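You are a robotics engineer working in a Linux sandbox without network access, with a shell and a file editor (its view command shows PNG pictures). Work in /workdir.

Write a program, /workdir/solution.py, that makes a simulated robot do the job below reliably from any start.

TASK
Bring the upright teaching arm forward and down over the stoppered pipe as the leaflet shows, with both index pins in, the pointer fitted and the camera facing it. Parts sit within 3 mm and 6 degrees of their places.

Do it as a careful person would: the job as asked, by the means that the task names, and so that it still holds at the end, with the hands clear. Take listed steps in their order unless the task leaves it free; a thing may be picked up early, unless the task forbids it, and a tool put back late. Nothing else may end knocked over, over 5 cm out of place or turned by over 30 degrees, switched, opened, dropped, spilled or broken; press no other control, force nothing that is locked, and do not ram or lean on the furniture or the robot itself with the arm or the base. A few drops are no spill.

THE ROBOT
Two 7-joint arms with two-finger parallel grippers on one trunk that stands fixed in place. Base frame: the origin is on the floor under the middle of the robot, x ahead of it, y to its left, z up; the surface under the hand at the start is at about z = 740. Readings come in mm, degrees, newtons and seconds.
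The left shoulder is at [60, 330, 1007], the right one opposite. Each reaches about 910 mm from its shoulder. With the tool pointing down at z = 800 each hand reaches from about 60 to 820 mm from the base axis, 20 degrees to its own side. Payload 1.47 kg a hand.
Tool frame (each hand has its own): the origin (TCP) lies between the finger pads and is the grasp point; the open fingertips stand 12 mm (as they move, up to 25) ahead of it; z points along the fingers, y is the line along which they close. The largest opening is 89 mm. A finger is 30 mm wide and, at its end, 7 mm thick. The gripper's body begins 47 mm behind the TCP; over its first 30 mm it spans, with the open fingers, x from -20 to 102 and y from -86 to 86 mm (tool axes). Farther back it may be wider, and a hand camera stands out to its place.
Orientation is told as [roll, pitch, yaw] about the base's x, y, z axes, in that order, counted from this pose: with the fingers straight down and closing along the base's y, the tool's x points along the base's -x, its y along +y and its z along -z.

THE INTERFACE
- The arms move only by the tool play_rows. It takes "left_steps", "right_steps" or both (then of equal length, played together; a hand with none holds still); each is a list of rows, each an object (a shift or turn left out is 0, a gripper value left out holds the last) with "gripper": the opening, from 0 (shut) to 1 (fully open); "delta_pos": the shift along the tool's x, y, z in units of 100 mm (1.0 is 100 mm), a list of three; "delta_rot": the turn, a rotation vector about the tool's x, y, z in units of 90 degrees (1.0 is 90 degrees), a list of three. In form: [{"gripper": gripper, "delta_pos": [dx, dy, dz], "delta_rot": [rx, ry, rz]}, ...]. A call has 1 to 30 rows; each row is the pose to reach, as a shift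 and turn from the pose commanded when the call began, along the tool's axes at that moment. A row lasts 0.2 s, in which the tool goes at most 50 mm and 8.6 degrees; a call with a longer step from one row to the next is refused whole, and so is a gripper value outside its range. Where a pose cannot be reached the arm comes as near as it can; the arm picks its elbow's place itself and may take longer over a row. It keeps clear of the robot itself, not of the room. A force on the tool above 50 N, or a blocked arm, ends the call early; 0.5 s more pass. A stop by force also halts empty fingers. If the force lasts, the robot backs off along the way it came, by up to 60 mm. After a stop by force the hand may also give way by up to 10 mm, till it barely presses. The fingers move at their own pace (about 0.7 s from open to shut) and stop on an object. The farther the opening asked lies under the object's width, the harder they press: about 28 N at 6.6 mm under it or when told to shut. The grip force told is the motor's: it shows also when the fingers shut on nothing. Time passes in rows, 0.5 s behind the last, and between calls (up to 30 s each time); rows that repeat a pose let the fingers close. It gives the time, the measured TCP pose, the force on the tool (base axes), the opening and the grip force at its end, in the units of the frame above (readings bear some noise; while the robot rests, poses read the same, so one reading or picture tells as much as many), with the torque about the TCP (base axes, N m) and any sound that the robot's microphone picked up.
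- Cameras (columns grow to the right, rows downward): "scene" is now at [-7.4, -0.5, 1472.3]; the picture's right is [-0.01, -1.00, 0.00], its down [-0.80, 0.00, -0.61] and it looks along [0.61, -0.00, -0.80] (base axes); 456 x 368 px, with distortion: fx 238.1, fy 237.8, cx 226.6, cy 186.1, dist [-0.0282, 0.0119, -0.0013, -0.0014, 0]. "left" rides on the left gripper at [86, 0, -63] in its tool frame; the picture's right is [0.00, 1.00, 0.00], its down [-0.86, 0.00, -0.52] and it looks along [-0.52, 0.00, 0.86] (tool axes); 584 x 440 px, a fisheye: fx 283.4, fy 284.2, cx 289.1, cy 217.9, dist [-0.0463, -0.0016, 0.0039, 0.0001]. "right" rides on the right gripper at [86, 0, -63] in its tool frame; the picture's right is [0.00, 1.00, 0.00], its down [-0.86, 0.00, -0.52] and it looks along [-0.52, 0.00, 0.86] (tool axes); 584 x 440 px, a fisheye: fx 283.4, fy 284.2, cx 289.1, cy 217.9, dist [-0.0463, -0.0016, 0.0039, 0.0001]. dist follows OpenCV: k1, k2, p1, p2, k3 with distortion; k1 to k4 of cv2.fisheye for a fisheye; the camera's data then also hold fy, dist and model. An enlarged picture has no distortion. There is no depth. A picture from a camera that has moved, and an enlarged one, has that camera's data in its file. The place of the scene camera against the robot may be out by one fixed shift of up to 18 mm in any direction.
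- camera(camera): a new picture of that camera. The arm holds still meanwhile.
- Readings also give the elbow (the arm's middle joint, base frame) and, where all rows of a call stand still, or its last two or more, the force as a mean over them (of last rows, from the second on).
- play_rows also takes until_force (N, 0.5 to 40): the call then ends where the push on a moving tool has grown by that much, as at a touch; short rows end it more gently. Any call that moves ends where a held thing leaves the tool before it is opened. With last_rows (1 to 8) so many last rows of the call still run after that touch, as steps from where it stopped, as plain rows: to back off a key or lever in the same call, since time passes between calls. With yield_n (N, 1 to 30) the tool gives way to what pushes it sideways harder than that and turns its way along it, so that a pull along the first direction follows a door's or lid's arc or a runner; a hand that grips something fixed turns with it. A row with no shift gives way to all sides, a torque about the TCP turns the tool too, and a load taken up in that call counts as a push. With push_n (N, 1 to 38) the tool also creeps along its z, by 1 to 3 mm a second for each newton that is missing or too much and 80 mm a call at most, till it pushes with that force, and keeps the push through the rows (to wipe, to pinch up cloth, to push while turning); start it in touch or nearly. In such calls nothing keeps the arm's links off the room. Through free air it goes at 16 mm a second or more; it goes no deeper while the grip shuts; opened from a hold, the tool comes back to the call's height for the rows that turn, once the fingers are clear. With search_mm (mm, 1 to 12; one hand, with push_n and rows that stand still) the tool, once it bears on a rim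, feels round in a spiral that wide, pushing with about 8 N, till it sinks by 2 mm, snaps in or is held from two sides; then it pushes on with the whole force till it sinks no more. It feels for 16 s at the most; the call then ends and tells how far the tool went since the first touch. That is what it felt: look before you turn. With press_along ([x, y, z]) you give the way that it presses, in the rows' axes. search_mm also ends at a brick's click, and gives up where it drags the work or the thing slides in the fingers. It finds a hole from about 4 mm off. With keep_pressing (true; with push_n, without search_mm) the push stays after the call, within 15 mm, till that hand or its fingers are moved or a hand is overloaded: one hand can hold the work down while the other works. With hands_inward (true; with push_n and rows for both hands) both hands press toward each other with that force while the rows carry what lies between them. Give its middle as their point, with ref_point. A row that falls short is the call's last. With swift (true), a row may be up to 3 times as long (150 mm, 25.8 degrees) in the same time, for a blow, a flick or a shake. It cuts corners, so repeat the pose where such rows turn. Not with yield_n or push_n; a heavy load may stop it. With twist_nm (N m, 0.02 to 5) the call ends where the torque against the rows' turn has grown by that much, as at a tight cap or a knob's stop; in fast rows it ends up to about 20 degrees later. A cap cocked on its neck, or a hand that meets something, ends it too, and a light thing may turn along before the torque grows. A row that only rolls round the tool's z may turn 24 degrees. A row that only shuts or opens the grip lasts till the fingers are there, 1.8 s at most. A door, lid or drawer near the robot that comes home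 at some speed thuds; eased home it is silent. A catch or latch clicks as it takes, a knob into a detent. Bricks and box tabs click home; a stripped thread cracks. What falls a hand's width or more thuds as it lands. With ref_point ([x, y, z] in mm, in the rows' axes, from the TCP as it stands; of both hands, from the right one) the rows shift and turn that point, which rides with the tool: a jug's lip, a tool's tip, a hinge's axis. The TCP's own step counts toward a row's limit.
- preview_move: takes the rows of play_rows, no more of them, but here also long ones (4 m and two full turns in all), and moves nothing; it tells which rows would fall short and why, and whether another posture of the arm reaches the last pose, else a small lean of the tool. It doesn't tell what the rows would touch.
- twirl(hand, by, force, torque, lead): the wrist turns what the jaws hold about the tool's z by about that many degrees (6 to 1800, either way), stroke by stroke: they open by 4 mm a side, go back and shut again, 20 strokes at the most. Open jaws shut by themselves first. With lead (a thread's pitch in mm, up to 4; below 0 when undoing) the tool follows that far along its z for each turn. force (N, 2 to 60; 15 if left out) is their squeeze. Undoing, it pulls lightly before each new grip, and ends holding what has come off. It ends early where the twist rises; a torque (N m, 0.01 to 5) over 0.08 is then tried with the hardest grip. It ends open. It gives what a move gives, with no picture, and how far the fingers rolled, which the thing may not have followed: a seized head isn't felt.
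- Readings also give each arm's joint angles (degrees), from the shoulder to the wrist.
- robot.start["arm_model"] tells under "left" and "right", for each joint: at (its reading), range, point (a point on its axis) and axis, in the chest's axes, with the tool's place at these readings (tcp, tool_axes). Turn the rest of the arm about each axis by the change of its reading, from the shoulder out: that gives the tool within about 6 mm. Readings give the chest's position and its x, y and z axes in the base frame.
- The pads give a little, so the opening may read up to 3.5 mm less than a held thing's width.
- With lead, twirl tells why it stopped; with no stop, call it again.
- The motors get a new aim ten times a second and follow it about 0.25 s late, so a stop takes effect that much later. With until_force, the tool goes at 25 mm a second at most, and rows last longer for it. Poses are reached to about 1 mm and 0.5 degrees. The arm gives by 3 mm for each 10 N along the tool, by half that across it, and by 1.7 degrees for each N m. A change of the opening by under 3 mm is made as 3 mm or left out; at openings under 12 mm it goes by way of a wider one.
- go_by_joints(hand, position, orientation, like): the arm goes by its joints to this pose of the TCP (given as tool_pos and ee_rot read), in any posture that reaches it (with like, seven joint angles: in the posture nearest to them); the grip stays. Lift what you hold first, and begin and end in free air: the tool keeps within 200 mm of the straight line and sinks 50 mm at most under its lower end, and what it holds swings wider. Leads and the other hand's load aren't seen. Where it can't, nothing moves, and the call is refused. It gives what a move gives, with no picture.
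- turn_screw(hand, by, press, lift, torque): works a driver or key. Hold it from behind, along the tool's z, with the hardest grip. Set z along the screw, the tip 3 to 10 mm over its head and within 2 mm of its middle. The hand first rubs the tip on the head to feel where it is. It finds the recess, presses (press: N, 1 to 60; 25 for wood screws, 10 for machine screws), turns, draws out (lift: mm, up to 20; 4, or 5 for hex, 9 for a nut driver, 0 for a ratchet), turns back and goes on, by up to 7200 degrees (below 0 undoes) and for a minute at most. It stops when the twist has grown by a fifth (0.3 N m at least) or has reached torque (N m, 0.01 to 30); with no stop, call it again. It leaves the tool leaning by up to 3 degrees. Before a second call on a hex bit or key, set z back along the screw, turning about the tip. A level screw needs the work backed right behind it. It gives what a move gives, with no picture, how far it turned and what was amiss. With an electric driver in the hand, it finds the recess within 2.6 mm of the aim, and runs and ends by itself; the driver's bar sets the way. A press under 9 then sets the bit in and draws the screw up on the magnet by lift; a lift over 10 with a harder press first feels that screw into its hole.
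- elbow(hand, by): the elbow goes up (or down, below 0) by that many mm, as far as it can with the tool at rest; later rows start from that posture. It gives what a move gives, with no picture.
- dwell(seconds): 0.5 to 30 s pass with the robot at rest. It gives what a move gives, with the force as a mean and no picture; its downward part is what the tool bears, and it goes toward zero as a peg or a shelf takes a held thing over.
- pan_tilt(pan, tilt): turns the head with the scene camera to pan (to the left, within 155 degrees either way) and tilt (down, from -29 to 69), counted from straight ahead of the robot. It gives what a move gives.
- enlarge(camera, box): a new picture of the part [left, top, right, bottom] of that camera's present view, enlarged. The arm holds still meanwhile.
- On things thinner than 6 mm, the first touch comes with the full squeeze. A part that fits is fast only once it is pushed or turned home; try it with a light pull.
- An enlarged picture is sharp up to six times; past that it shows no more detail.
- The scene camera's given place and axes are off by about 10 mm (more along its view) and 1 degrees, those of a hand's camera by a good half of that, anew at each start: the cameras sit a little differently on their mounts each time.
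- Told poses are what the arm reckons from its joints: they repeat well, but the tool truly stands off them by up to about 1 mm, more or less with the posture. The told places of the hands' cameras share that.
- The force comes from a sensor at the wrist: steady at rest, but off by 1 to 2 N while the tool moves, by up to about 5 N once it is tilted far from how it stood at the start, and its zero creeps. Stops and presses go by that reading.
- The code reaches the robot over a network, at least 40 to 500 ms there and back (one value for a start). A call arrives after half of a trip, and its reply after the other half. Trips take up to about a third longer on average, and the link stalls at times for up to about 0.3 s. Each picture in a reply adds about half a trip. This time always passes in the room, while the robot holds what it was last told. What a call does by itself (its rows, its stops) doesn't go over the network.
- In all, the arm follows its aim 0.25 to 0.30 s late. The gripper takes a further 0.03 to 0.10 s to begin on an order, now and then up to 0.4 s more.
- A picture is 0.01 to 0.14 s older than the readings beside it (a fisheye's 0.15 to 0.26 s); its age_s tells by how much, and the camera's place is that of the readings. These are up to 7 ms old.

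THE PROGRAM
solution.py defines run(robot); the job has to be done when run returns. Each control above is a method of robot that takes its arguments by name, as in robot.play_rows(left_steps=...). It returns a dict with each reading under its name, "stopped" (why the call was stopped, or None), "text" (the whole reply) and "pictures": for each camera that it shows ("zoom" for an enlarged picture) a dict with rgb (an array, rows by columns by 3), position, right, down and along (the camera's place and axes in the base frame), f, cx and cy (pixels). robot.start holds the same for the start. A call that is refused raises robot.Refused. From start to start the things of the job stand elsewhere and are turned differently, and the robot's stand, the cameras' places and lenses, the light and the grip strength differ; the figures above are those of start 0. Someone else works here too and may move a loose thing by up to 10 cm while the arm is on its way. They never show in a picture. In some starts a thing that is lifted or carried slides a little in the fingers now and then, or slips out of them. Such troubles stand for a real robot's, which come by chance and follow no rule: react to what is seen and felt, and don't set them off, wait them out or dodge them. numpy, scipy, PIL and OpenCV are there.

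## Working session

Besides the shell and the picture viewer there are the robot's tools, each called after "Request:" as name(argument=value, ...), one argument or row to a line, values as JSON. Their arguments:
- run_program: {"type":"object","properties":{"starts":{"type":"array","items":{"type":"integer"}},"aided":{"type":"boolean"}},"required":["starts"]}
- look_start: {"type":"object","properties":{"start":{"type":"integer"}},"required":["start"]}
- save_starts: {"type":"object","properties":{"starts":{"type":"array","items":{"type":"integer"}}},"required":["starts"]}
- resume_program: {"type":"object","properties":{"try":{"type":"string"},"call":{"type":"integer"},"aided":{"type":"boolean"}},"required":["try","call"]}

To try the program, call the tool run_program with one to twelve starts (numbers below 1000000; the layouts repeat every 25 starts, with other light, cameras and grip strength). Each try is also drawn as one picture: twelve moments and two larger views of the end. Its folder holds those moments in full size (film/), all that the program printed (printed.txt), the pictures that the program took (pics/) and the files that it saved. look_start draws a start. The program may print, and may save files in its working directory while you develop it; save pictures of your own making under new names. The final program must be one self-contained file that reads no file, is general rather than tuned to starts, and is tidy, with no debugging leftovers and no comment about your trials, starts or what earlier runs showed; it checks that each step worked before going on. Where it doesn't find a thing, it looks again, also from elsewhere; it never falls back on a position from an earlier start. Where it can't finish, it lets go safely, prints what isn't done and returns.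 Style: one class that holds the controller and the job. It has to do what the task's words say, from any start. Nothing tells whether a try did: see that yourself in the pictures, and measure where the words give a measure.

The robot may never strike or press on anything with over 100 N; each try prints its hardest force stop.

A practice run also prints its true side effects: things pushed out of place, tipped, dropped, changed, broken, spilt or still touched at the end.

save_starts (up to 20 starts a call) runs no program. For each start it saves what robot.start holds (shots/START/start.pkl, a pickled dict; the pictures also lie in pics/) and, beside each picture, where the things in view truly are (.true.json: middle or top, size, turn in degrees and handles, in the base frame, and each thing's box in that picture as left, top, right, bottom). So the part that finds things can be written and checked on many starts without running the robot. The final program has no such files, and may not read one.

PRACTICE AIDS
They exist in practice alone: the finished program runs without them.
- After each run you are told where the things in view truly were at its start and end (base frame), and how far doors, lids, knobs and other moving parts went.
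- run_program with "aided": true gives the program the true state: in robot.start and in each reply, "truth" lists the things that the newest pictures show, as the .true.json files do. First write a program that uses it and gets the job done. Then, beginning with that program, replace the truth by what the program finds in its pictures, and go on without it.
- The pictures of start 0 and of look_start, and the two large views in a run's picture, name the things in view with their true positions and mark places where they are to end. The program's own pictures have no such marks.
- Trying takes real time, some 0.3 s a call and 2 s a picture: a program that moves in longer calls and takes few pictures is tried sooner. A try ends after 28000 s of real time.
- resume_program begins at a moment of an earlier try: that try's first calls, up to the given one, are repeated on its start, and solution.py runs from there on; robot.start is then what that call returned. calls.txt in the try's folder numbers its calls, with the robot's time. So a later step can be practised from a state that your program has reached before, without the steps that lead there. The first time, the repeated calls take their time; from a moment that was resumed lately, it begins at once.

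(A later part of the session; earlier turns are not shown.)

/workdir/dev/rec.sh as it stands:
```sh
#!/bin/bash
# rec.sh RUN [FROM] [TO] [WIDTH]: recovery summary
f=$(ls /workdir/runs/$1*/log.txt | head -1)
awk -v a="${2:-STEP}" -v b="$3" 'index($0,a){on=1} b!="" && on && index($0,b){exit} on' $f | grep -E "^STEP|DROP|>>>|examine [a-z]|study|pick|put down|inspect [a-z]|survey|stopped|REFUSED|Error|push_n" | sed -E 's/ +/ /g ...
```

Request:
run_program(
  starts=[100,79,55,33,51,27],
  aided=true,
)

```text
start 100: the program ran to its end; ended at 651 s after 380 calls; force stops 0; side effects: none; picture: runs/031_start100/film.png
truly, at the start (base frame, mm): index pin middle [465.0, 4.0, 748.0], turned -79.0 degrees; index pin middle [504.0, -114.0, 748.0], turned -91.0 degrees; practice pipe middle [535.0, 235.0, 758.0], turned 150.0 degrees; pipe stopper middle [761.0, 150.0, 748.0], turned -145.0 degrees; mast camera middle [401.0, -145.0, 752.0], turned -157.0 degrees; teach pointer middle [659.0, -262.0, 797.0], turned -83.0 degrees; teaching wrist middle [627.0, 110.0, 1039.0], turned to -0.0 degrees (shut -10.0, open 95.0); teaching forearm middle [657.0, 110.0, 973.0], turned to -0.0 degrees (shut -10.0, open 95.0); teaching upper arm middle [628.0, 110.0, 896.0], turned to -0.0 degrees (shut -10.0, open 55.0)
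truly, at the end (base frame, mm): index pin middle [601.0, 90.0, 845.0], turned -90.0 degrees; index pin middle [758.0, 12.0, 748.0], turned 159.0 degrees; practice pipe middle [623.0, -55.0, 770.0], turned 32.0 degrees; pipe stopper middle [623.0, -55.0, 788.0], turned -70.0 degrees; mast camera middle [401.0, -145.0, 752.0], turned -157.0 degrees; teach pointer middle [659.0, -262.0, 797.0], turned -83.0 degrees
truly, parts that move: teaching wrist turns from -10 (shut) to 95 (open) degrees: -0 at the start, -0 to 69.8 on the way, 69.8 at the end; teaching forearm turns from -10 (shut) to 95 (open) degrees: -0 at the start, -0 to 69.4 on the way, 69.3 at the end; teaching upper arm turns from -10 (shut) to 55 (open) degrees: -0 at the start, -0 to 40.1 on the way, 40.1 at the end
Trying again: the pipe slipped out of the fingers.
Trying again: the stopper slipped out of the fingers.
Trying again: the pin slipped out of the fingers.
Traceback (most recent call last):
  File "solution.py", line 1863, in run
    job.work()
    ~~~~~~~~^^
  File "solution.py", line 1733, in work
    self.persist(*steps[0][1:])
    ~~~~~~~~~~~~^^^^^^^^^^^^^^^
  File "solution.py", line 1843, in persist
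    try: return super().persist(step, *a)
                ~~~~~~~~~~~~~~~^^^^^^^^^^
  File "solution.py", line 1713, in persist
    return step(*arguments)
  File "solution.py", line 1608, in install
    self.feed(name, self.bring(name))
                    ~~~~~~~~~~^^^^^^
  File "solution.py", line 1465, in bring
    self.fetch(name)
    ~~~~~~~~~~^^^^^^
  File "solution.py", line 1312, in fetch
    studied = self.study(kind, place)
  File "solution.py", line 1807, in study
    if self.studies > 5: raise SystemError('too many studies')
                         ^^^^^^^^^^^^^^^^^^^^^^^^^^^^^^^^^^^^^
SystemError: too many studies

real 289s, robot 650s, 380 calls

start 79: the program ran to its end; ended at 871 s after 567 calls; force stops 0; side effects: none; picture: runs/031_start79/film.png
truly, at the start (base frame, mm): index pin middle [470.0, 94.0, 748.0], turned -104.0 degrees; index pin middle [498.0, 149.0, 748.0], turned -75.0 degrees; practice pipe middle [743.0, 239.0, 758.0], turned 9.0 degrees; pipe stopper middle [521.0, 260.0, 748.0], turned -2.0 degrees; mast camera middle [678.0, -209.0, 752.0], turned -3.0 degrees; teach pointer middle [530.0, -140.0, 797.0], turned -115.0 degrees; teaching wrist middle [627.0, 160.0, 1039.0], turned to -0.0 degrees (shut -10.0, open 95.0); tool holder middle [560.0, -154.0, 754.0], turned -115.0 degrees; teaching forearm middle [657.0, 160.0, 973.0], turned to -0.0 degrees (shut -10.0, open 95.0); teaching upper arm middle [628.0, 160.0, 896.0], turned to -0.0 degrees (shut -10.0, open 55.0); green hose plug middle [510.0, -485.0, 747.0], turned 90.0 degrees; yellow hose plug middle [468.0, -509.0, 747.0], turned 90.0 degrees
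truly, at the end (base frame, mm): index pin middle [600.0, 140.0, 845.0], turned -90.0 degrees; index pin middle [634.0, 60.0, 895.0], turned -92.0 degrees; practice pipe middle [622.0, -5.0, 770.0], turned 95.0 degrees; pipe stopper middle [622.0, -5.0, 788.0], turned 2.0 degrees; mast camera middle [668.0, -54.0, 787.0], turned -90.0 degrees; teach pointer middle [645.0, -156.0, 747.0], turned -22.0 degrees; yellow hose plug middle [468.0, -509.0, 747.0], turned 90.0 degrees
truly, parts that move: teaching wrist turns from -10 (shut) to 95 (open) degrees: -0 at the start, -0 to 70.7 on the way, 70.7 at the end; teaching forearm turns from -10 (shut) to 95 (open) degrees: -0 at the start, -0 to 72 on the way, 69.1 at the end; teaching upper arm turns from -10 (shut) to 55 (open) degrees: -0 at the start, -0 to 40.5 on the way, 40.3 at the end
Trying again: the pipe slipped out of the fingers.
Trying again: the stopper slipped out of the fingers.
Trying again: the pin slipped out of the fingers.
Trying again: the pin slipped out of the fingers.
Trying again: the pointer slipped out of the fingers.
Trying again: the pointer lies out of reach.
Trying again: the pointer lies out of reach.
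Trying again: the pointer lies out of reach.
Trying again: the pointer lies out of reach.
STEP FAILED ('pointer',) the pointer lies out of reach
Trying again: the camera slipped out of the fingers.
The teaching arm is set up.
real 411s, robot 871s, 567 calls

start 55: the program ran to its end; ended at 872 s after 487 calls; force stops 0; side effects: none; picture: runs/031_start55/film.png
truly, at the start (base frame, mm): index pin middle [445.0, 13.0, 748.0], turned -92.0 degrees; index pin middle [455.0, -54.0, 748.0], turned -91.0 degrees; practice pipe middle [535.0, 158.0, 758.0], turned 53.0 degrees; pipe stopper middle [508.0, 75.0, 748.0], turned 24.0 degrees; mast camera middle [485.0, -162.0, 775.0], turned -76.0 degrees; teach pointer middle [663.0, -220.0, 797.0], turned -83.0 degrees; teaching wrist middle [627.0, 60.0, 1039.0], turned to -0.0 degrees (shut -10.0, open 95.0); teaching forearm middle [657.0, 60.0, 973.0], turned to -0.0 degrees (shut -10.0, open 95.0); teaching upper arm middle [628.0, 60.0, 896.0], turned to -0.0 degrees (shut -10.0, open 55.0)
truly, at the end (base frame, mm): index pin middle [634.0, -40.0, 895.0], turned -86.0 degrees; index pin middle [600.0, 41.0, 845.0], turned -91.0 degrees; practice pipe middle [623.0, -105.0, 770.0], turned 23.0 degrees; pipe stopper middle [623.0, -105.0, 788.0], turned 92.0 degrees; mast camera middle [689.0, -56.0, 757.0], turned -4.0 degrees; teach pointer middle [623.0, -105.0, 852.0], turned 113.0 degrees
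truly, parts that move: teaching wrist turns from -10 (shut) to 95 (open) degrees: -0 at the start, -0 to 70.5 on the way, 69.2 at the end; teaching forearm turns from -10 (shut) to 95 (open) degrees: -0 at the start, -0 to 69.9 on the way, 69.9 at the end; teaching upper arm turns from -10 (shut) to 55 (open) degrees: -0 at the start, -0 to 42.2 on the way, 40.5 at the end
The fingers missed the stopper.
Trying again: the stopper slipped out of the fingers.
Trying again: the pin slipped out of the fingers.
Trying again: the pin slipped out of the fingers.
Trying again: the pointer slipped out of the fingers.
Trying again: the camera slipped out of the fingers.
Traceback (most recent call last):
  File "solution.py", line 1863, in run
    job.work()
    ~~~~~~~~^^
  File "solution.py", line 1733, in work
    self.persist(*steps[0][1:])
    ~~~~~~~~~~~~^^^^^^^^^^^^^^^
  File "solution.py", line 1843, in persist
    try: return super().persist(step, *a)
                ~~~~~~~~~~~~~~~^^^^^^^^^^
  File "solution.py", line 1713, in persist
    return step(*arguments)
  File "solution.py", line 1608, in install
    self.feed(name, self.bring(name))
                    ~~~~~~~~~~^^^^^^
  File "solution.py", line 1465, in bring
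    self.fetch(name)
    ~~~~~~~~~~^^^^^^
  File "solution.py", line 1312, in fetch
    studied = self.study(kind, place)
  File "solution.py", line 1807, in study
    if self.studies > 5: raise SystemError('too many studies')
                         ^^^^^^^^^^^^^^^^^^^^^^^^^^^^^^^^^^^^^
SystemError: too many studies

real 377s, robot 872s, 487 calls

start 33: the program ran to its end; ended at 472 s after 269 calls; force stops 0; side effects: none; picture: runs/031_start33/film.png
truly, at the start (base frame, mm): index pin middle [502.0, 132.0, 748.0], turned -73.0 degrees; index pin middle [501.0, -4.0, 748.0], turned -86.0 degrees; practice pipe middle [433.0, 217.0, 758.0], turned -171.0 degrees; pipe stopper middle [544.0, 260.0, 748.0], turned -153.0 degrees; mast camera middle [508.0, -184.0, 752.0], turned -98.0 degrees; teach pointer middle [605.0, -119.0, 797.0], turned -90.0 degrees; teaching wrist middle [627.0, 160.0, 1039.0], turned to -0.0 degrees (shut -10.0, open 95.0); teaching forearm middle [657.0, 160.0, 973.0], turned to -0.0 degrees (shut -10.0, open 95.0); teaching upper arm middle [628.0, 160.0, 896.0], turned to -0.0 degrees (shut -10.0, open 55.0); tool holder middle [639.0, -119.0, 754.0], turned -90.0 degrees; arm leaflet middle [828.0, 9.0, 873.0], turned -92.0 degrees
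truly, at the end (base frame, mm): index pin middle [502.0, 132.0, 748.0], turned -73.0 degrees; index pin middle [501.0, -4.0, 748.0], turned -86.0 degrees; practice pipe middle [623.0, -5.0, 770.0], turned -132.0 degrees; pipe stopper middle [590.0, -64.0, 760.0], turned 115.0 degrees; mast camera middle [508.0, -184.0, 752.0], turned -98.0 degrees; teach pointer middle [605.0, -119.0, 797.0], turned -90.0 degrees; teaching wrist middle [627.0, 160.0, 1039.0], turned to -0.0 degrees (shut -10.0, open 95.0); yellow hose plug middle [468.0, -509.0, 747.0], turned 90.0 degrees
truly, parts that move: teaching wrist turns from -10 (shut) to 95 (open) degrees: -0 at the start, -0 to -0 on the way, -0 at the end; teaching forearm turns from -10 (shut) to 95 (open) degrees: -0 at the start, -0 to -0 on the way, -0 at the end; teaching upper arm turns from -10 (shut) to 55 (open) degrees: -0 at the start, -0 to -0 on the way, -0 at the end
Trying again: the pipe slipped out of the fingers.
Trying again: the stopper slipped out of the fingers.
Trying again: the stopper lies out of reach.
Trying again: the stopper lies out of reach.
Trying again: the stopper lies out of reach.
Trying again: the stopper lies out of reach.
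Traceback (most recent call last):
  File "solution.py", line 1863, in run
    job.work()
    ~~~~~~~~^^
  File "solution.py", line 1733, in work
    self.persist(*steps[0][1:])
    ~~~~~~~~~~~~^^^^^^^^^^^^^^^
  File "solution.py", line 1843, in persist
    try: return super().persist(step, *a)
                ~~~~~~~~~~~~~~~^^^^^^^^^^
  File "solution.py", line 1716, in persist
    return step(*arguments)
  File "solution.py", line 1608, in install
    self.feed(name, self.bring(name))
                    ~~~~~~~~~~^^^^^^
  File "solution.py", line 1465, in bring
    self.fetch(name)
    ~~~~~~~~~~^^^^^^
  File "solution.py", line 1312, in fetch
    studied = self.study(kind, place)
  File "solution.py", line 1807, in study
    if self.studies > 5: raise SystemError('too many studies')
                         ^^^^^^^^^^^^^^^^^^^^^^^^^^^^^^^^^^^^^
SystemError: too many studies

real 288s, robot 472s, 269 calls

start 51: the program ran to its end; ended at 444 s after 228 calls; force stops 0; side effects: none; picture: runs/031_start51/film.png
truly, at the start (base frame, mm): index pin middle [474.0, 78.0, 748.0], turned -52.0 degrees; index pin middle [462.0, -7.0, 748.0], turned -89.0 degrees; practice pipe middle [462.0, 190.0, 758.0], turned 160.0 degrees; pipe stopper middle [663.0, 286.0, 748.0], turned 131.0 degrees; mast camera middle [604.0, -164.0, 752.0], turned 142.0 degrees; teach pointer middle [439.0, -132.0, 797.0], turned -125.0 degrees; teaching wrist middle [627.0, 160.0, 1039.0], turned to -0.0 degrees (shut -10.0, open 95.0); teaching forearm middle [657.0, 160.0, 973.0], turned to -0.0 degrees (shut -10.0, open 95.0); teaching upper arm middle [628.0, 160.0, 896.0], turned to -0.0 degrees (shut -10.0, open 55.0); tool holder middle [466.0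, -151.0, 754.0], turned -125.0 degrees
truly, at the end (base frame, mm): index pin middle [477.0, 72.0, 748.0], turned -63.0 degrees; index pin middle [462.0, -7.0, 748.0], turned -89.0 degrees; practice pipe middle [623.0, -5.0, 770.0], turned -49.0 degrees; pipe stopper middle [749.0, 171.0, 748.0], turned -48.0 degrees; mast camera middle [604.0, -164.0, 752.0], turned 142.0 degrees; teach pointer middle [439.0, -132.0, 797.0], turned -125.0 degrees; teaching wrist middle [627.0, 160.0, 1039.0], turned to -0.0 degrees (shut -10.0, open 95.0); yellow hose plug middle [468.0, -509.0, 747.0], turned 90.0 degrees
truly, parts that move: teaching wrist turns from -10 (shut) to 95 (open) degrees: -0 at the start, -0 to -0 on the way, -0 at the end; teaching forearm turns from -10 (shut) to 95 (open) degrees: -0 at the start, -0 to -0 on the way, -0 at the end; teaching upper arm turns from -10 (shut) to 55 (open) degrees: -0 at the start, -0 to -0 on the way, -0 at the end
Trying again: the pipe slipped out of the fingers.
The fingers missed the stopper.
Trying again: the stopper slipped out of the fingers.
Traceback (most recent call last):
  File "solution.py", line 1863, in run
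    job.work()
    ~~~~~~~~^^
  File "solution.py", line 1733, in work
    self.persist(*steps[0][1:])
    ~~~~~~~~~~~~^^^^^^^^^^^^^^^
  File "solution.py", line 1843, in persist
    try: return super().persist(step, *a)
                ~~~~~~~~~~~~~~~^^^^^^^^^^
  File "solution.py", line 1713, in persist
    return step(*arguments)
  File "solution.py", line 1608, in install
    self.feed(name, self.bring(name))
                    ~~~~~~~~~~^^^^^^
  File "solution.py", line 1465, in bring
    self.fetch(name)
    ~~~~~~~~~~^^^^^^
  File "solution.py", line 1312, in fetch
    studied = self.study(kind, place)
  File "solution.py", line 1807, in study
    if self.studies > 5: raise SystemError('too many studies')
                         ^^^^^^^^^^^^^^^^^^^^^^^^^^^^^^^^^^^^^
SystemError: too many studies

real 262s, robot 444s, 228 calls

start 27: the program ran to its end; ended at 988 s after 544 calls; force stops 0; side effects: none; picture: runs/031_start27/film.png
truly, at the start (base frame, mm): index pin middle [469.0, -14.0, 748.0], turned -63.0 degrees; index pin middle [485.0, -78.0, 748.0], turned -65.0 degrees; practice pipe middle [654.0, 252.0, 758.0], turned -10.0 degrees; pipe stopper middle [619.0, 191.0, 748.0], turned -141.0 degrees; mast camera middle [466.0, -147.0, 752.0], turned -15.0 degrees; teach pointer middle [607.0, -318.0, 797.0], turned -70.0 degrees; teaching wrist middle [627.0, 60.0, 1039.0], turned to -0.0 degrees (shut -10.0, open 95.0); teaching forearm middle [657.0, 60.0, 973.0], turned to -0.0 degrees (shut -10.0, open 95.0); teaching upper arm middle [628.0, 60.0, 896.0], turned to -0.0 degrees (shut -10.0, open 55.0)
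truly, at the end (base frame, mm): index pin middle [634.0, -42.0, 891.0], turned -89.0 degrees; index pin middle [600.0, 41.0, 845.0], turned -93.0 degrees; practice pipe middle [623.0, -105.0, 770.0], turned -4.0 degrees; pipe stopper middle [623.0, -105.0, 788.0], turned -152.0 degrees; mast camera middle [466.0, -147.0, 752.0], turned -15.0 degrees; teach pointer middle [350.0, 39.0, 747.0], turned -103.0 degrees
truly, parts that move: teaching wrist turns from -10 (shut) to 95 (open) degrees: -0 at the start, -0 to 70.7 on the way, 70.4 at the end; teaching forearm turns from -10 (shut) to 95 (open) degrees: -0 at the start, -0 to 72.3 on the way, 72.3 at the end; teaching upper arm turns from -10 (shut) to 55 (open) degrees: -0 at the start, -0 to 42.4 on the way, 42.4 at the end
The fingers missed the pipe.
Trying again: the pipe slipped out of the fingers.
Trying again: the stopper slipped out of the fingers.
Trying again: the pin slipped out of the fingers.
Trying again: the pin slipped out of the fingers.
Trying again: the pointer slipped out of the fingers.
Trying again: the pointer did not go in.
Trying again: the pointer did not go in.
Trying again: the pointer did not go in.
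Trying again: the pointer did not go in.
STEP FAILED ('pointer',) the pointer did not go in
Giving up: the pointer did not go in. Not done: pointer, joint angles, camera.
real 441s, robot 988s, 544 calls
```

```bash
cd /workdir; s(){ echo "== $1"; dev/rec.sh 031_start$1 "$2" "" 200 | sed -E 's/^ survey (\[[0-9 ]*\]).*( '$3'[0-9][^ ]* [^ ]* [^ ]*).*/ sv \1\2/' | grep -v "^ survey" | awk -v n=$4 '/DROP/{on=1} on && c++<n' | cut -c1-150; }; s 100 "STEP install elbow" pin 12; s 79 "STEP install pointer" poi 10; s 55 "STEP install camera" cam 14; s 33 "STEP install stopper" sto 9; s 51 "STEP install stopper" sto 14; s 27 "STEP install pointer" poi 26
```

```text
== 100
 DROP elbow pin from [600.5 -14.8 879.2] pace 17
>>> Trying again: the pin slipped out of the fingers.
 sv [276] pin0.56[762 25 748]/90
 pick elbow pin None 1.0s
 study pin [762.1 25.3 748.4]
 examine pin share 0.00 pics [] [772 35.2 748.4] tilt 90 [-0.7 -0.7] TRUE [[601 90 845] -90 92 [758 12 748] 159 90]
 sv [302] pin0.50[763 26 748]/90
 pick elbow pin None 0.7s
 study pin [763.3 26.1 748.4]
 examine pin share 0.00 pics [] [759.6 12.6 748.4] tilt 90 [0.3 1 ] TRUE [[601 90 845] -90 92 [758 12 748] 159 90]
 sv [313] pin0.35[768 23 748]/90
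 pick elbow pin None 1.2s
== 79
 DROP pointer from [625.4 -22.2 907 ] pace 24
>>> Trying again: the pointer slipped out of the fingers.
 sv [353] poi0.50[631 -196 750]/86
 pick pointer None 0.8s
 study pointer [631.4 -196.1 750.1]
 sv [360 365 370] poi0.73[631 -195 750]/86
 examine pointer share 0.65 pics [361 366 371] [644.4 -155.9 747.6] tilt 86 [-0.3 -0.9] TRUE [[645 -156 747] -22 86]
 pick pointer None 0.3s
>>> Trying again: the pointer lies out of reach.
 sv [374] poi0.64[631 -194 750]/86
== 55
 DROP camera from [664.5 -243.9 792.6] pace 27
>>> Trying again: the camera slipped out of the fingers.
 sv [449] cam0.55[657 -48 778]/69
 pick camera None 1.0s
 study camera [657.4 -47.8 778.1]
 examine camera share 0.00 pics [] [640.9 -64.3 769.1] tilt 69 [0.7 0.7] TRUE [[689 -56 757] -4 72]
 sv [473] cam0.65[621 -51 812]/0
 pick camera None 1.3s
 study camera [621.1 -50.6 812 ]
 examine camera share 0.16 pics [481] [624.2 -48 784.9] tilt 13 [-0.2 -0.1] TRUE [[689 -56 757] -4 72]
 sv [484] cam0.70[614 -59 812]/0
 pick camera None 1.2s
 studied = self.studykind place
 File "solution.py" line 1807 in study
== 33
 DROP stopper from [535.4 -15.4 816.1] pace 27
>>> Trying again: the stopper slipped out of the fingers.
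 sv [174] sto0.72[586 -63 765]/0
 pick stopper None 8.4s
 study stopper [585.7 -63.1 764.6]
 sv [181 185 192] sto0.72[587 -61 765]/0
 examine stopper share 0.82 pics [182 186 193] [589.6 -64.3 760.3] tilt 180 [0 0] TRUE [[590 -64 760] 115 180]
 pick stopper None 2.9s
>>> Trying again: the stopper lies out of reach.
== 51
 DROP stopper from [720.7 246.7 877.9] pace 17
>>> Trying again: the stopper slipped out of the fingers.
 sv [167] sto0.69[747 175 753]/0
 pick stopper None 4.3s
 study stopper [747.1 175.4 753 ]
 examine stopper share 0.00 pics [] [747.1 175.4 749 ] tilt 0 [0 0] TRUE [[749 171 748] -48 180]
 sv [177] sto0.44[740 178 756]/90
 pick stopper 'left' [-0.9 -0.5 0 ] 60 -12 42 1.2s
 examine stopper share 0.80 pics [183] [748.6 171.1 748.9] tilt 180 [0 0] TRUE [[749 171 748] -48 180]
 pick stopper None 1.7s
 study stopper [748.6 171.1 744.9]
 examine stopper share 0.00 pics [] [748.6 171.1 748.9] tilt 180 [0 0] TRUE [[749 171 748] -48 180]
 sv [193] sto0.51[742 175 753]/0
 pick stopper 'left' [-0.9 -0.5 0 ] 55 -12 41.824700651784745 5.3s
== 27
 DROP pointer from [618.2 -214.6 871.2] pace 19
>>> Trying again: the pointer slipped out of the fingers.
 sv [401] poi0.53[730 -231 751]/86
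 pick pointer 'right' [0.5 -0.9 0 ] 40 -12 28.000000000000007 1.8s
 examine pointer share 0.42 pics [405] [766.2 -210 748.3] tilt 86 [-0.9 -0.5] TRUE [[694 -251 747] -49 86]
 study pointer [730.3 -230.6 751.1]
 sv [410 416 423] poi0.74[730 -231 751]/86
 examine pointer share 0.39 pics [411 417 424] [766.1 -209.4 750.5] tilt 89 [-0.9 -0.5] TRUE [[694 -251 747] -49 86]
 pick pointer 'right' [0.5 -0.9 0 ] 40 -12 27.9677115735903 1.1s
 examine pointer share 0.41 pics [428] [766.3 -209.5 750.5] tilt 89 [-0.9 -0.5] TRUE [[694 -251 747] -49 86]
 #442 t810 pl r 14 {uf2.5} [363.8 14.9 772.6] [0 36 -165] F [0.2 0.3 0.1] op 17.6 TOUCH12
 put down pointer [383.1 19.9 751.1] tilt 86
 pick pointer 'right' [-0.3 1  0 ] 0 0 39.965259213669285 0.7s
 examine pointer share 0.60 pics [449] [343.5 7.7 748.2] tilt 86 [1 0.3] TRUE [[344 10 747] -60 86]
 pick pointer 'right' [0.3 -1  0 ] 0 0 39.99999933910627 0.5s
 examine pointer share 0.54 pics [453] [343.5 8.8 747.9] tilt 86 [1 0.3] TRUE [[344 10 747] -60 86]
 study pointer [383.4 19 751.1]
 sv [460 464 469] poi0.64[384 20 751]/86
 examine pointer share 0.80 pics [461 465 470] [343.7 10.3 748 ] tilt 87 [1 0.2] TRUE [[344 10 747] -60 86]
 pick pointer 'right' [0.2 -1  0 ] 0 0 39.784968441593975 0.5s
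 examine pointer share 0.61 pics [477] [343.6 9.1 747.9] tilt 86 [1 0.3] TRUE [[344 10 747] -60 86]
 #493 t906 pl r 21 {uf4} [605.3 -105.5 969 ] [-17 87 163] F [0.2 0.1 -0.3] op 17.6 TOUCH7
>>> Trying again: the pointer did not go in.
 #502 t920 pl r 21 {uf4} [604.7 -107.2 965.4] [-26 87 154] F [0 0.2 -0.5] op 17.6 TOUCH8
>>> Trying again: the pointer did not go in.
 #511 t933 pl r 21 {uf4} [604.2 -108.4 965.1] [-40 87 140] F [0.1 0.2 -0.6] op 17.6 TOUCH8
```

```bash
cd /workdir; ls; wc -l src/*; cat build.sh; cat src/a_head.py src/b_models.py
```

```text
build.sh
dev
m.png
m2.png
mont.py
pics
runs
shots
solution.py
src
start0
tr.py
  140 src/a_head.py
  206 src/b_models.py
  243 src/c_vision.py
  301 src/d_motion.py
  285 src/e_seeing.py
  576 src/f_job.py
 1751 total
#!/bin/bash
cd /workdir; cat src/[a-f]_*.py > solution.py
if [ "$1" = dev ]; then cat dev/harness.py >> solution.py; fi
if [ -n "$2" ]; then echo "$2" >> solution.py; fi
cat src/[a-f]_*.py > dev/cur.py; python3 -m py_compile solution.py && rm -rf __pycache__
"""Sets up the teaching arm as its leaflet shows.

Order of work: pipe, stopper, upper arm, forearm, wrist, two index pins, pointer, mast camera.
Things are found by fitting their outlines to the hand cameras' pictures, and every route is
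played through on a model of the arm before it is driven. Lengths are mm, angles degrees.
"""
from collections import Counter, namedtuple
from functools import lru_cache
from itertools import product

import cv2
import numpy as np
from numpy.linalg import inv, norm
from scipy.optimize import least_squares
from scipy.spatial import ConvexHull
from scipy.spatial.transform import Rotation

# ---------------------------------------------------------------------------------- geometry

X, Y, Z = EYE = np.eye(3)


def turn(axis, angle):
    """Rotation matrix about a unit axis."""
    x, y, z = axis
    k = np.array([[0, -z, y], [z, 0, -x], [-y, x, 0]])
    a = np.radians(angle)
    return EYE + np.sin(a) * k + (1 - np.cos(a)) * k @ k


def pose(place=(0, 0, 0), axes=EYE):
    """4 x 4 transform."""
    t = np.eye(4)
    t[:3, :3], t[:3, 3] = axes, place
    return t


def nudge(six):
    """Transform of a shift and a rotation vector."""
    angle = norm(six[3:6])
    return pose(six[:3], turn(six[3:6] / angle, angle) if angle else EYE)


def apply(t, points):
    return np.asarray(points, float) @ t[:3, :3].T + t[:3, 3]


def unit(vector):
    return vector / norm(vector)


def angle_between(a, b):
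    return np.degrees(np.arccos(np.clip(a @ b, -1, 1)))


def apart(a, b):
    """Distance and angle between two poses."""
    cosine = (np.trace(a[:3, :3].T @ b[:3, :3]) - 1) / 2
    return norm(a[:3, 3] - b[:3, 3]), np.degrees(np.arccos(np.clip(cosine, -1, 1)))


def sweep(a, b, step=40.0):
    """Evenly spaced poses from a (left out) to b."""
    shift = b[:3, 3] - a[:3, 3]
    spin = Rotation.from_matrix(a[:3, :3].T @ b[:3, :3]).as_rotvec(degrees=True)
    count = int(max(norm(shift) / step, norm(spin) / 8)) + 1
    return [pose(share * shift) @ a @ nudge(np.r_[0, 0, 0, share * spin])
            for share in np.arange(1, count + 1) / count]


def box(xs, ys, zs):
    return np.array(list(product(xs, ys, zs)), float)


def drum(radius, ends, axis=2, at=(0, 0), sides=20):
    """Corners of a prism along a coordinate axis; with one end, of a flat disc."""
    a = np.arange(sides) * 2 * np.pi / sides
    rims = [np.insert(np.c_[at[0] + r * np.cos(a), at[1] + r * np.sin(a)], axis, end, axis=1)
            for r, end in zip(np.broadcast_to(radius, len(ends)), ends)]
    return np.vstack(rims)


def chamfered(radius, low, high, cut, sides=20):
    """Corners of a prism along z with its rims cut."""
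    return drum((radius - cut, radius, radius, radius - cut), (low, low + cut, high - cut, high), sides=sides)


def moved(t, shapes):
    """A shape is the corners of a convex body and its colour; one with no colour only hides."""
    return [(apply(t, corners), colour) for corners, colour in shapes]


def solid(corners):
    """Face planes and bounds of a convex body; None for a flat one."""
    if len(corners) < 6 or np.linalg.svd(corners - corners.mean(0), compute_uv=False)[2] < 1e-6:
        return None
    return np.unique(ConvexHull(corners).equations.round(5), axis=0), corners.min(0), corners.max(0)


def solids(shapes):
    return [body for body in (solid(corners) for corners, _ in shapes) if body]


def skin(corners, gap):
    """Points spread over the faces of an eight-cornered body."""
    cell = corners.reshape(2, 2, 2, 3)
    counts = [int(norm(np.diff(cell, axis=k), axis=-1).max() / gap) + 2 for k in range(3)]
    grid = box(*(np.linspace(0, 1, n) for n in counts))
    grid = grid[((grid == 0) | (grid == 1)).any(1)]
    u, v, w = (np.c_[1 - share, share] for share in grid.T)
    return np.einsum('ni,nj,nk,ijkc->nc', u, v, w, cell)


def clearance(points, bodies, most=40.0):
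    """Least distance from the points to the bodies, counted up to a limit."""
    points = points.reshape(-1, 3)
    first, last = points.min(0), points.max(0)
    for faces, low, high in bodies:
        if (first < high + most).all() and (last > low - most).all():
            near = points[((points > low - most) & (points < high + most)).all(1)]
            if len(near):
                most = max(0, min(most, (near @ faces[:, :3].T + faces[:, 3]).max(1).min()))
    return most


def hidden(origin, points, body, margin=0.5, short=4.0):
    """Which of the points lie behind a body, seen from the origin."""
    faces, low, high = body
    lengths = norm(points - origin, axis=1)
    rays = (points - origin) / lengths[:, None]
    middle = (low + high) / 2 - origin
    near = middle @ middle - (rays @ middle) ** 2 < (norm(high - low) / 2 + margin) ** 2
    slope = rays[near] @ faces[:, :3].T
    cut = (margin - faces[:, :3] @ origin - faces[:, 3]) / np.where(abs(slope) < 1e-9, 1e-9, slope)
    enter = np.where(slope <= -1e-9, cut, 0).max(1, initial=0)
    leave = np.where(slope > -1e-9, cut, np.inf).min(1, initial=np.inf)
    near[near] = enter < np.minimum(leave, lengths[near] - short)
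    return near


# ------------------------------------------------------------------------------------ models

HANDS = ('left', 'right')
DOWN = np.diag([-1.0, 1.0, -1.0])  # tool axes with the fingers straight down
WIDEST = 88.9
PARKED = {hand: pose((280, 400 * side, 1130), turn(Z, 60 * side) @ DOWN)
          for hand, side in zip(HANDS, (1, -1))}
EASY_JOINTS = np.array([-18, -46, 0, 127, 0, 98, -138.0])  # either arm as it is parked
JOINT_LIMITS = np.array([(-90, -75, -75, 40, -165, 15, -169), (125, 95, 75, 152, 165, 150, 169)])
LEVERS = np.array([12, 12, 10, 10, 6, 6, 3])  # about how far a degree of each joint moves the hand
ARM_LENGTH, LINK_RADIUS = 642, 55  # from shoulder to wrist with the elbow at its limit
WRIST_ASIDE, WRIST_BEHIND = 76, 247  # where the wrist is against the TCP
TABLE = 740.0

# The kit's frame has its origin on the table under the shoulder, and x along the joints' axes.
ANGLES = np.array([40.0, 70.0, 70.0])
SETTLING = np.array([0.35, 0.3, 0])
KIT_PLAY = (1.2, 1.2, 1.2, 0, 0, 0, 0.6, 0.8, 1.5)  # how far a close look may move the kit and its joints
KIT_FIXED = (0,) * 9
JOINTS = ('upper arm', 'forearm', 'wrist')
PLATE, RING, SOCKET = 12.0, (0.0, -164.7), (45.0, -215.0)
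ON_PLATE = ((-70, -240), (70, 60))
BENCH = ((-420, -560), (290, 470))
SHOULDER_HOLE = pose((-22, 0, 82), turn(X, 40)) @ pose((0, 0, 30))
ELBOW_HOLE = pose((11, 0, 110), turn(X, 70)) @ pose((0, 0, 30))
BUSHING = [(drum(7.5, (-0.6,), 0), 'yellow'), (drum(3.7, (-0.7,), 0), 'dark')]
BASE = [
    (box((-70, 70), (-240, 60), (0, PLATE)), None),
    (box((-69.8, 69.8), (-239, 60), (PLATE,)), 'warm'),
    *((box((x - 1.5, x + 1.5), (-240, 60), (12.1,)), 'dark') for x in (-50, -25, 0, 25, 50)),
    *((drum(5, (PLATE, 15.5), at=at, sides=12), 'dark')
      for at in ((-60, 50), (-60, -230), (60, 50), (60, -150))),
    (drum(22, (PLATE, 19.8), at=RING), 'dark'),
    (box((-11.9, 11.9), (-11.9, 11.9), (PLATE, 29.7)) + (*SOCKET, 0), 'blue'),
    (box((-5.5, 5.5), (-5.5, 5.5), (29.9,)) + (*SOCKET, 0), 'dark'),
    (drum(42, (PLATE, 17)), None), (drum(36, (17, 36)), None), (drum(36.2, (36, 41)), 'red'),
    (drum(41.2, (-22, -12), 0, (0, 82), 24), 'plain'), (drum(11.9, (-25.4, -22), 0, (0, 82)), 'dark'),
    (drum(26, (12, 22), 0, (0, 82)), None), (drum(19, (22, 56), 0, (0, 82)), None),
    *moved(SHOULDER_HOLE, BUSHING)]
LINKS = [
    [(np.vstack([drum(17.9, (-11.4, 11), 0), drum(21, (-11.4, 11), 0, (0, 110))]), 'plain'),
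     (drum(12.9, (-14.2, -11.5), 0, (0, 110)), 'red'), (drum(41, (11.1, 21), 0, (0, 110), 24), 'plain'),
     *moved(ELBOW_HOLE, BUSHING)],
    [(np.vstack([drum(18, (22, 42), 0), drum(14, (22, 42), 0, (0, 100))]), 'plain'),
     (drum(15, (42, 56), 0), None), (drum(11, (10, 22), 0, (0, 100)), None)],
    [(drum(11.9, (-11.8, 29.7)), 'dark'), (drum(12.2, (24, 29)), 'red'), (drum(4.5, (-12,)), 'dark')]]
LEAFLET = [(np.vstack([box((-7, 170), (-217, 217), (0,)), box((140, 170), (-217, 217), (270,))]), None)]
HOLDER = [(box((-22, 22), (-21, 89), (0, 28)), 'plain')]
FURNITURE = [(box(*sides), None) for sides in (
    ((-460, 400), (-1200, 500), (-100, -6)),  # bench top
    ((330, 500), (-1200, 900), (0, 900)),  # wall
    ((-350, 400), (490, 900), (-100, 350)),  # tool chest
    ((-200, 400), (-1200, -580), (0, 70)), ((100, 400), (-1200, -570), (0, 330)))]  # air trainer
HEAD_MAST = [(box((-150, 40), (-70, 70), (600, 1550)), None)]
HAND_BOX = [(box((-60, 150), (-90, 90), (-320, 20)), None)]
JOINT_BALL = drum((45, 105, 105, 45), (-100, -40, 40, 100), sides=8)

CAMERA_HEAD = np.vstack([box(*np.outer((24, 11, 10) - 1.8 * (1 - axis), (-1, 1))) for axis in EYE])

# A part's frame has its origin at the end that goes in first, and z from there to where it is
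# gripped. body: its coloured shape; grip: how far along z, and how far the fingertips reach past
# that; rests: (pitch, roll, odds) as it may stand or lie, the handiest first.
PARTS = {
    'pipe': dict(
        shapes=[(chamfered(16, 0, 36, 0.4), 'grey'), (drum(12.5, (36.1,)), 'dark'), (drum(12.5, (-0.1,)), 'dark')],
        body=0, colour='dark', grip=(23, 9), rests=[(0, 0, 1), (90, 0, 0.9)]),
    'stopper': dict(
        shapes=[(drum((11.1, 12.1), (0, 8)), 'shade'), (chamfered(16, 8, 17, 0.5), 'lime'),
                (drum(11.1, (-0.1,)), 'shade'), (drum(15.8, (7.9,)), 'shade')],
        body=1, colour='lime', grip=(12.5, 4), rests=[(0, 0, 1), (60, 0, 0.9), (90, 0, 0.9), (180, 0, 0.9)]),
    'pin': dict(
        shapes=[(drum((1.2, 2.9, 2.9), (0, 3, 28)), 'plain'), (chamfered(9.5, 28, 56, 1, 6), 'yellow')],
        body=1, colour='yellow', grip=(59, 7), rests=[(90, 0, 1), (180, 0, 0.8)]),
    'pointer': dict(
        shapes=[(drum((0.5, 3.9, 3.9), (0, 8, 83)), 'plain'), (chamfered(9, 83, 105, 1.4), 'red')],
        body=1, colour='red', grip=(94, 8.5), rests=[(0, 0, 1), (86, 0, 0.9)]),
    'camera': dict(
        shapes=[(box((-4.9, 4.9), (-4.9, 4.9), (0, 50)), 'plain'), (CAMERA_HEAD + 60 * Z, 'dark'),
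                *((drum(5.5, (11, 12.8), 1, (x, 60), 12), 'cyan') for x in (-13, 13))],
        body=1, colour='dark', grip=(60, 9),
        rests=[(0, 0, 1), (90, 0, 1), (90, 180, 0.9), (69, 90, 0.85), (69, 270, 0.85), (180, 0, 0.8)])}
# How a part may have slid and swivelled between the fingers, in the tool's axes, the least first.
SLIPS = sorted(((x, 0, z, 0, swivel, 0) for x in (0, -7, 7) for z in (0, 6, -6) for swivel in (0, -14, 14, -28, 28)),
               key=lambda slip: norm(np.divide(slip, (1, 1, 1, 2, 2, 2))))
# How far short of home the fingers may let go: a pin is pushed on, and the pointer drops by itself.
SHORTS = {'pin': (0, 11, 12.5, 14.5, 17), 'pointer': (0, 8, 16)}
# What is fitted: its kind, how deep it goes into its seat, and the hand that does it best.
SEATS = {'pipe': ('pipe', 8, 'left'), 'stopper': ('stopper', 8, 'left'),
         'shoulder pin': ('pin', 28, 'left'), 'elbow pin': ('pin', 28, 'left'),
         'pointer': ('pointer', 83, 'right'), 'camera': ('camera', 18, 'right')}


def length(postures):
    """A measure of the way through some postures, with a little added for each stop."""
    return (norm(np.diff(postures, axis=0) * LEVERS, axis=1) + 30).sum()


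def levelled(kit):
    """A pose set down flat on the table."""
    return pose((*kit[:2, 3], TABLE), spin_of(kit))


def link_frames(kit, angles):
    frames = [kit]
    for length, angle in zip((82, 110, 100), angles):
        frames.append(frames[-1] @ pose((0, 0, length), turn(X, angle)))
    return frames[1:]


def kit_shapes(kit, angles):
    frames = [kit] + link_frames(kit, angles)
    return [shape for t, shapes in zip(frames, [BASE] + LINKS) for shape in moved(t, shapes)]


def seat_of(name, kit, angles):
    """Where a part belongs."""
    upper, _, wrist = link_frames(kit, angles)
    inward, pointer = pose((28, 0, 0), turn(Y, -90)), wrist @ pose((0, 0, 71), turn(X, 180))
    raised = max(0, kit[2, 3] + PLATE + 45 - pointer[2, 3])  # under a low arm it stands on the stopper
    return {'pipe': kit @ pose((*RING, PLATE)), 'stopper': kit @ pose((*RING, PLATE + 28)),
            'shoulder pin': kit @ SHOULDER_HOLE @ inward, 'elbow pin': upper @ ELBOW_HOLE @ inward,
            'pointer': pointer @ pose((0, 0, raised)),
            'camera': kit @ pose((*SOCKET, PLATE))}[name]


def fingertip(opening):
    """How far the fingertips stand ahead of the TCP."""
    return np.interp(opening, [0, 13, 27, 45, 67, 89], [25, 25.5, 25.4, 23.8, 19.8, 12.5])


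def hand_shapes(opening):
    """Gripper body and fingers in the tool's frame."""
    tip, half = fingertip(opening), opening / 2
    bodies = [box((-22, 33), (-54, 54), (-150, -44))]
    link = box((-15, 15), (half / 2, half * 0.8 + 54), (tip - 62, tip - 40))
    link[1::2, 1] = np.tile([half, half + 16], 2)
    finger = (box((-15, 15), (half, half + 7.5), (tip - 48, tip)),
              box((-10, 10), (half, half + 14), (tip - 50, tip - 10)),
              link, box((-15, 15), (half / 2, half * 0.8 + 54), (-85, tip - 62)))
    bodies += [corners * (1, side, 1) for side in (1, -1) for corners in finger]
    return [(corners, None) for corners in bodies]


@lru_cache(maxsize=None)
def hand_points(opening, gap):
    """Points on the gripper and its camera."""
    body, *fingers = (corners for corners, _ in hand_shapes(opening))
    camera = box((72, 114), (-17, 17), (-100, -58)), box((30, 80), (-10, 10), (-150, -90))
    return np.vstack([skin(corners, gap) for corners in fingers]
                     + [skin(corners, max(gap, 14)) for corners in (body, *camera)])


def resting(kind, pitch, roll):
    """A part's pose as it lies on a level top, with its body over the origin."""
    t = pose(axes=turn(X, pitch) @ turn(Z, roll))
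    floor = corners_of(kind, t)[:, 2].min() - (4 if (kind, pitch) == ('pointer', 0) else 0)
    return pose((*-middle_of(kind, t)[:2], -floor)) @ t


def rests_of(kind):
    """The poses in which a part can be put down; the pointer stands only in its holder."""
    return [resting(kind, pitch, roll) for pitch, roll, _ in PARTS[kind]['rests'][kind == 'pointer':]]


def middle_of(kind, place):
    return apply(place, PARTS[kind]['shapes'][PARTS[kind]['body']][0].mean(0))


def misfit(kind, off):
    """How far a part's body is from its place, given its pose against its seat."""
    return middle_of(kind, off) - middle_of(kind, pose())


def spin_of(t):
    """The part of a turn that is about z."""
    return turn(Z, np.degrees(np.arctan2(t[1, 0] - t[0, 1], t[0, 0] + t[1, 1])))


def corners_of(kind, place):
    return np.vstack([corners for corners, _ in moved(place, PARTS[kind]['shapes'])])


def girth(kind, held):
    """How wide a part is between the fingers, given its pose in the tool's frame."""
    return np.ptp(corners_of(kind, held)[:, 1])


def grasp_of(kind, place, across, tilt, aside):
    """Tool pose that closes along a level line on a resting part, leaning about that line."""
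    (along, inset), corners = PARTS[kind]['grip'], corners_of(kind, place)
    point = middle_of(kind, place) if kind == 'pin' and tilt else apply(place, (0, 0, along))
    if abs(across @ place[:3, 2]) > 0.7:  # by its ends
        point = (corners.min(0) + corners.max(0)) / 2
    axes = turn(across, tilt) @ np.c_[np.cross(Z, across), across, -Z]
    # A leaning pad reaches the part with its lower corner, which has to stay off the bench.
    slope, height = axes[2, 0], point[2] - corners[:, 2].min() - 1.5
    shift = aside + np.sign(slope) * max(9 * abs(slope), 15 - height / (2 * abs(slope) + 1e-9))
    inset = min(inset, (height + shift * slope - 15 * abs(slope)) / -axes[2, 2])
    return pose(point, axes) @ pose((shift, 0, inset - fingertip(np.ptp(corners @ across))))


def within(points, bounds):
    flat = np.asarray(points)[..., :2]
    return ((flat > bounds[0]) & (flat < bounds[1])).all(-1)
```

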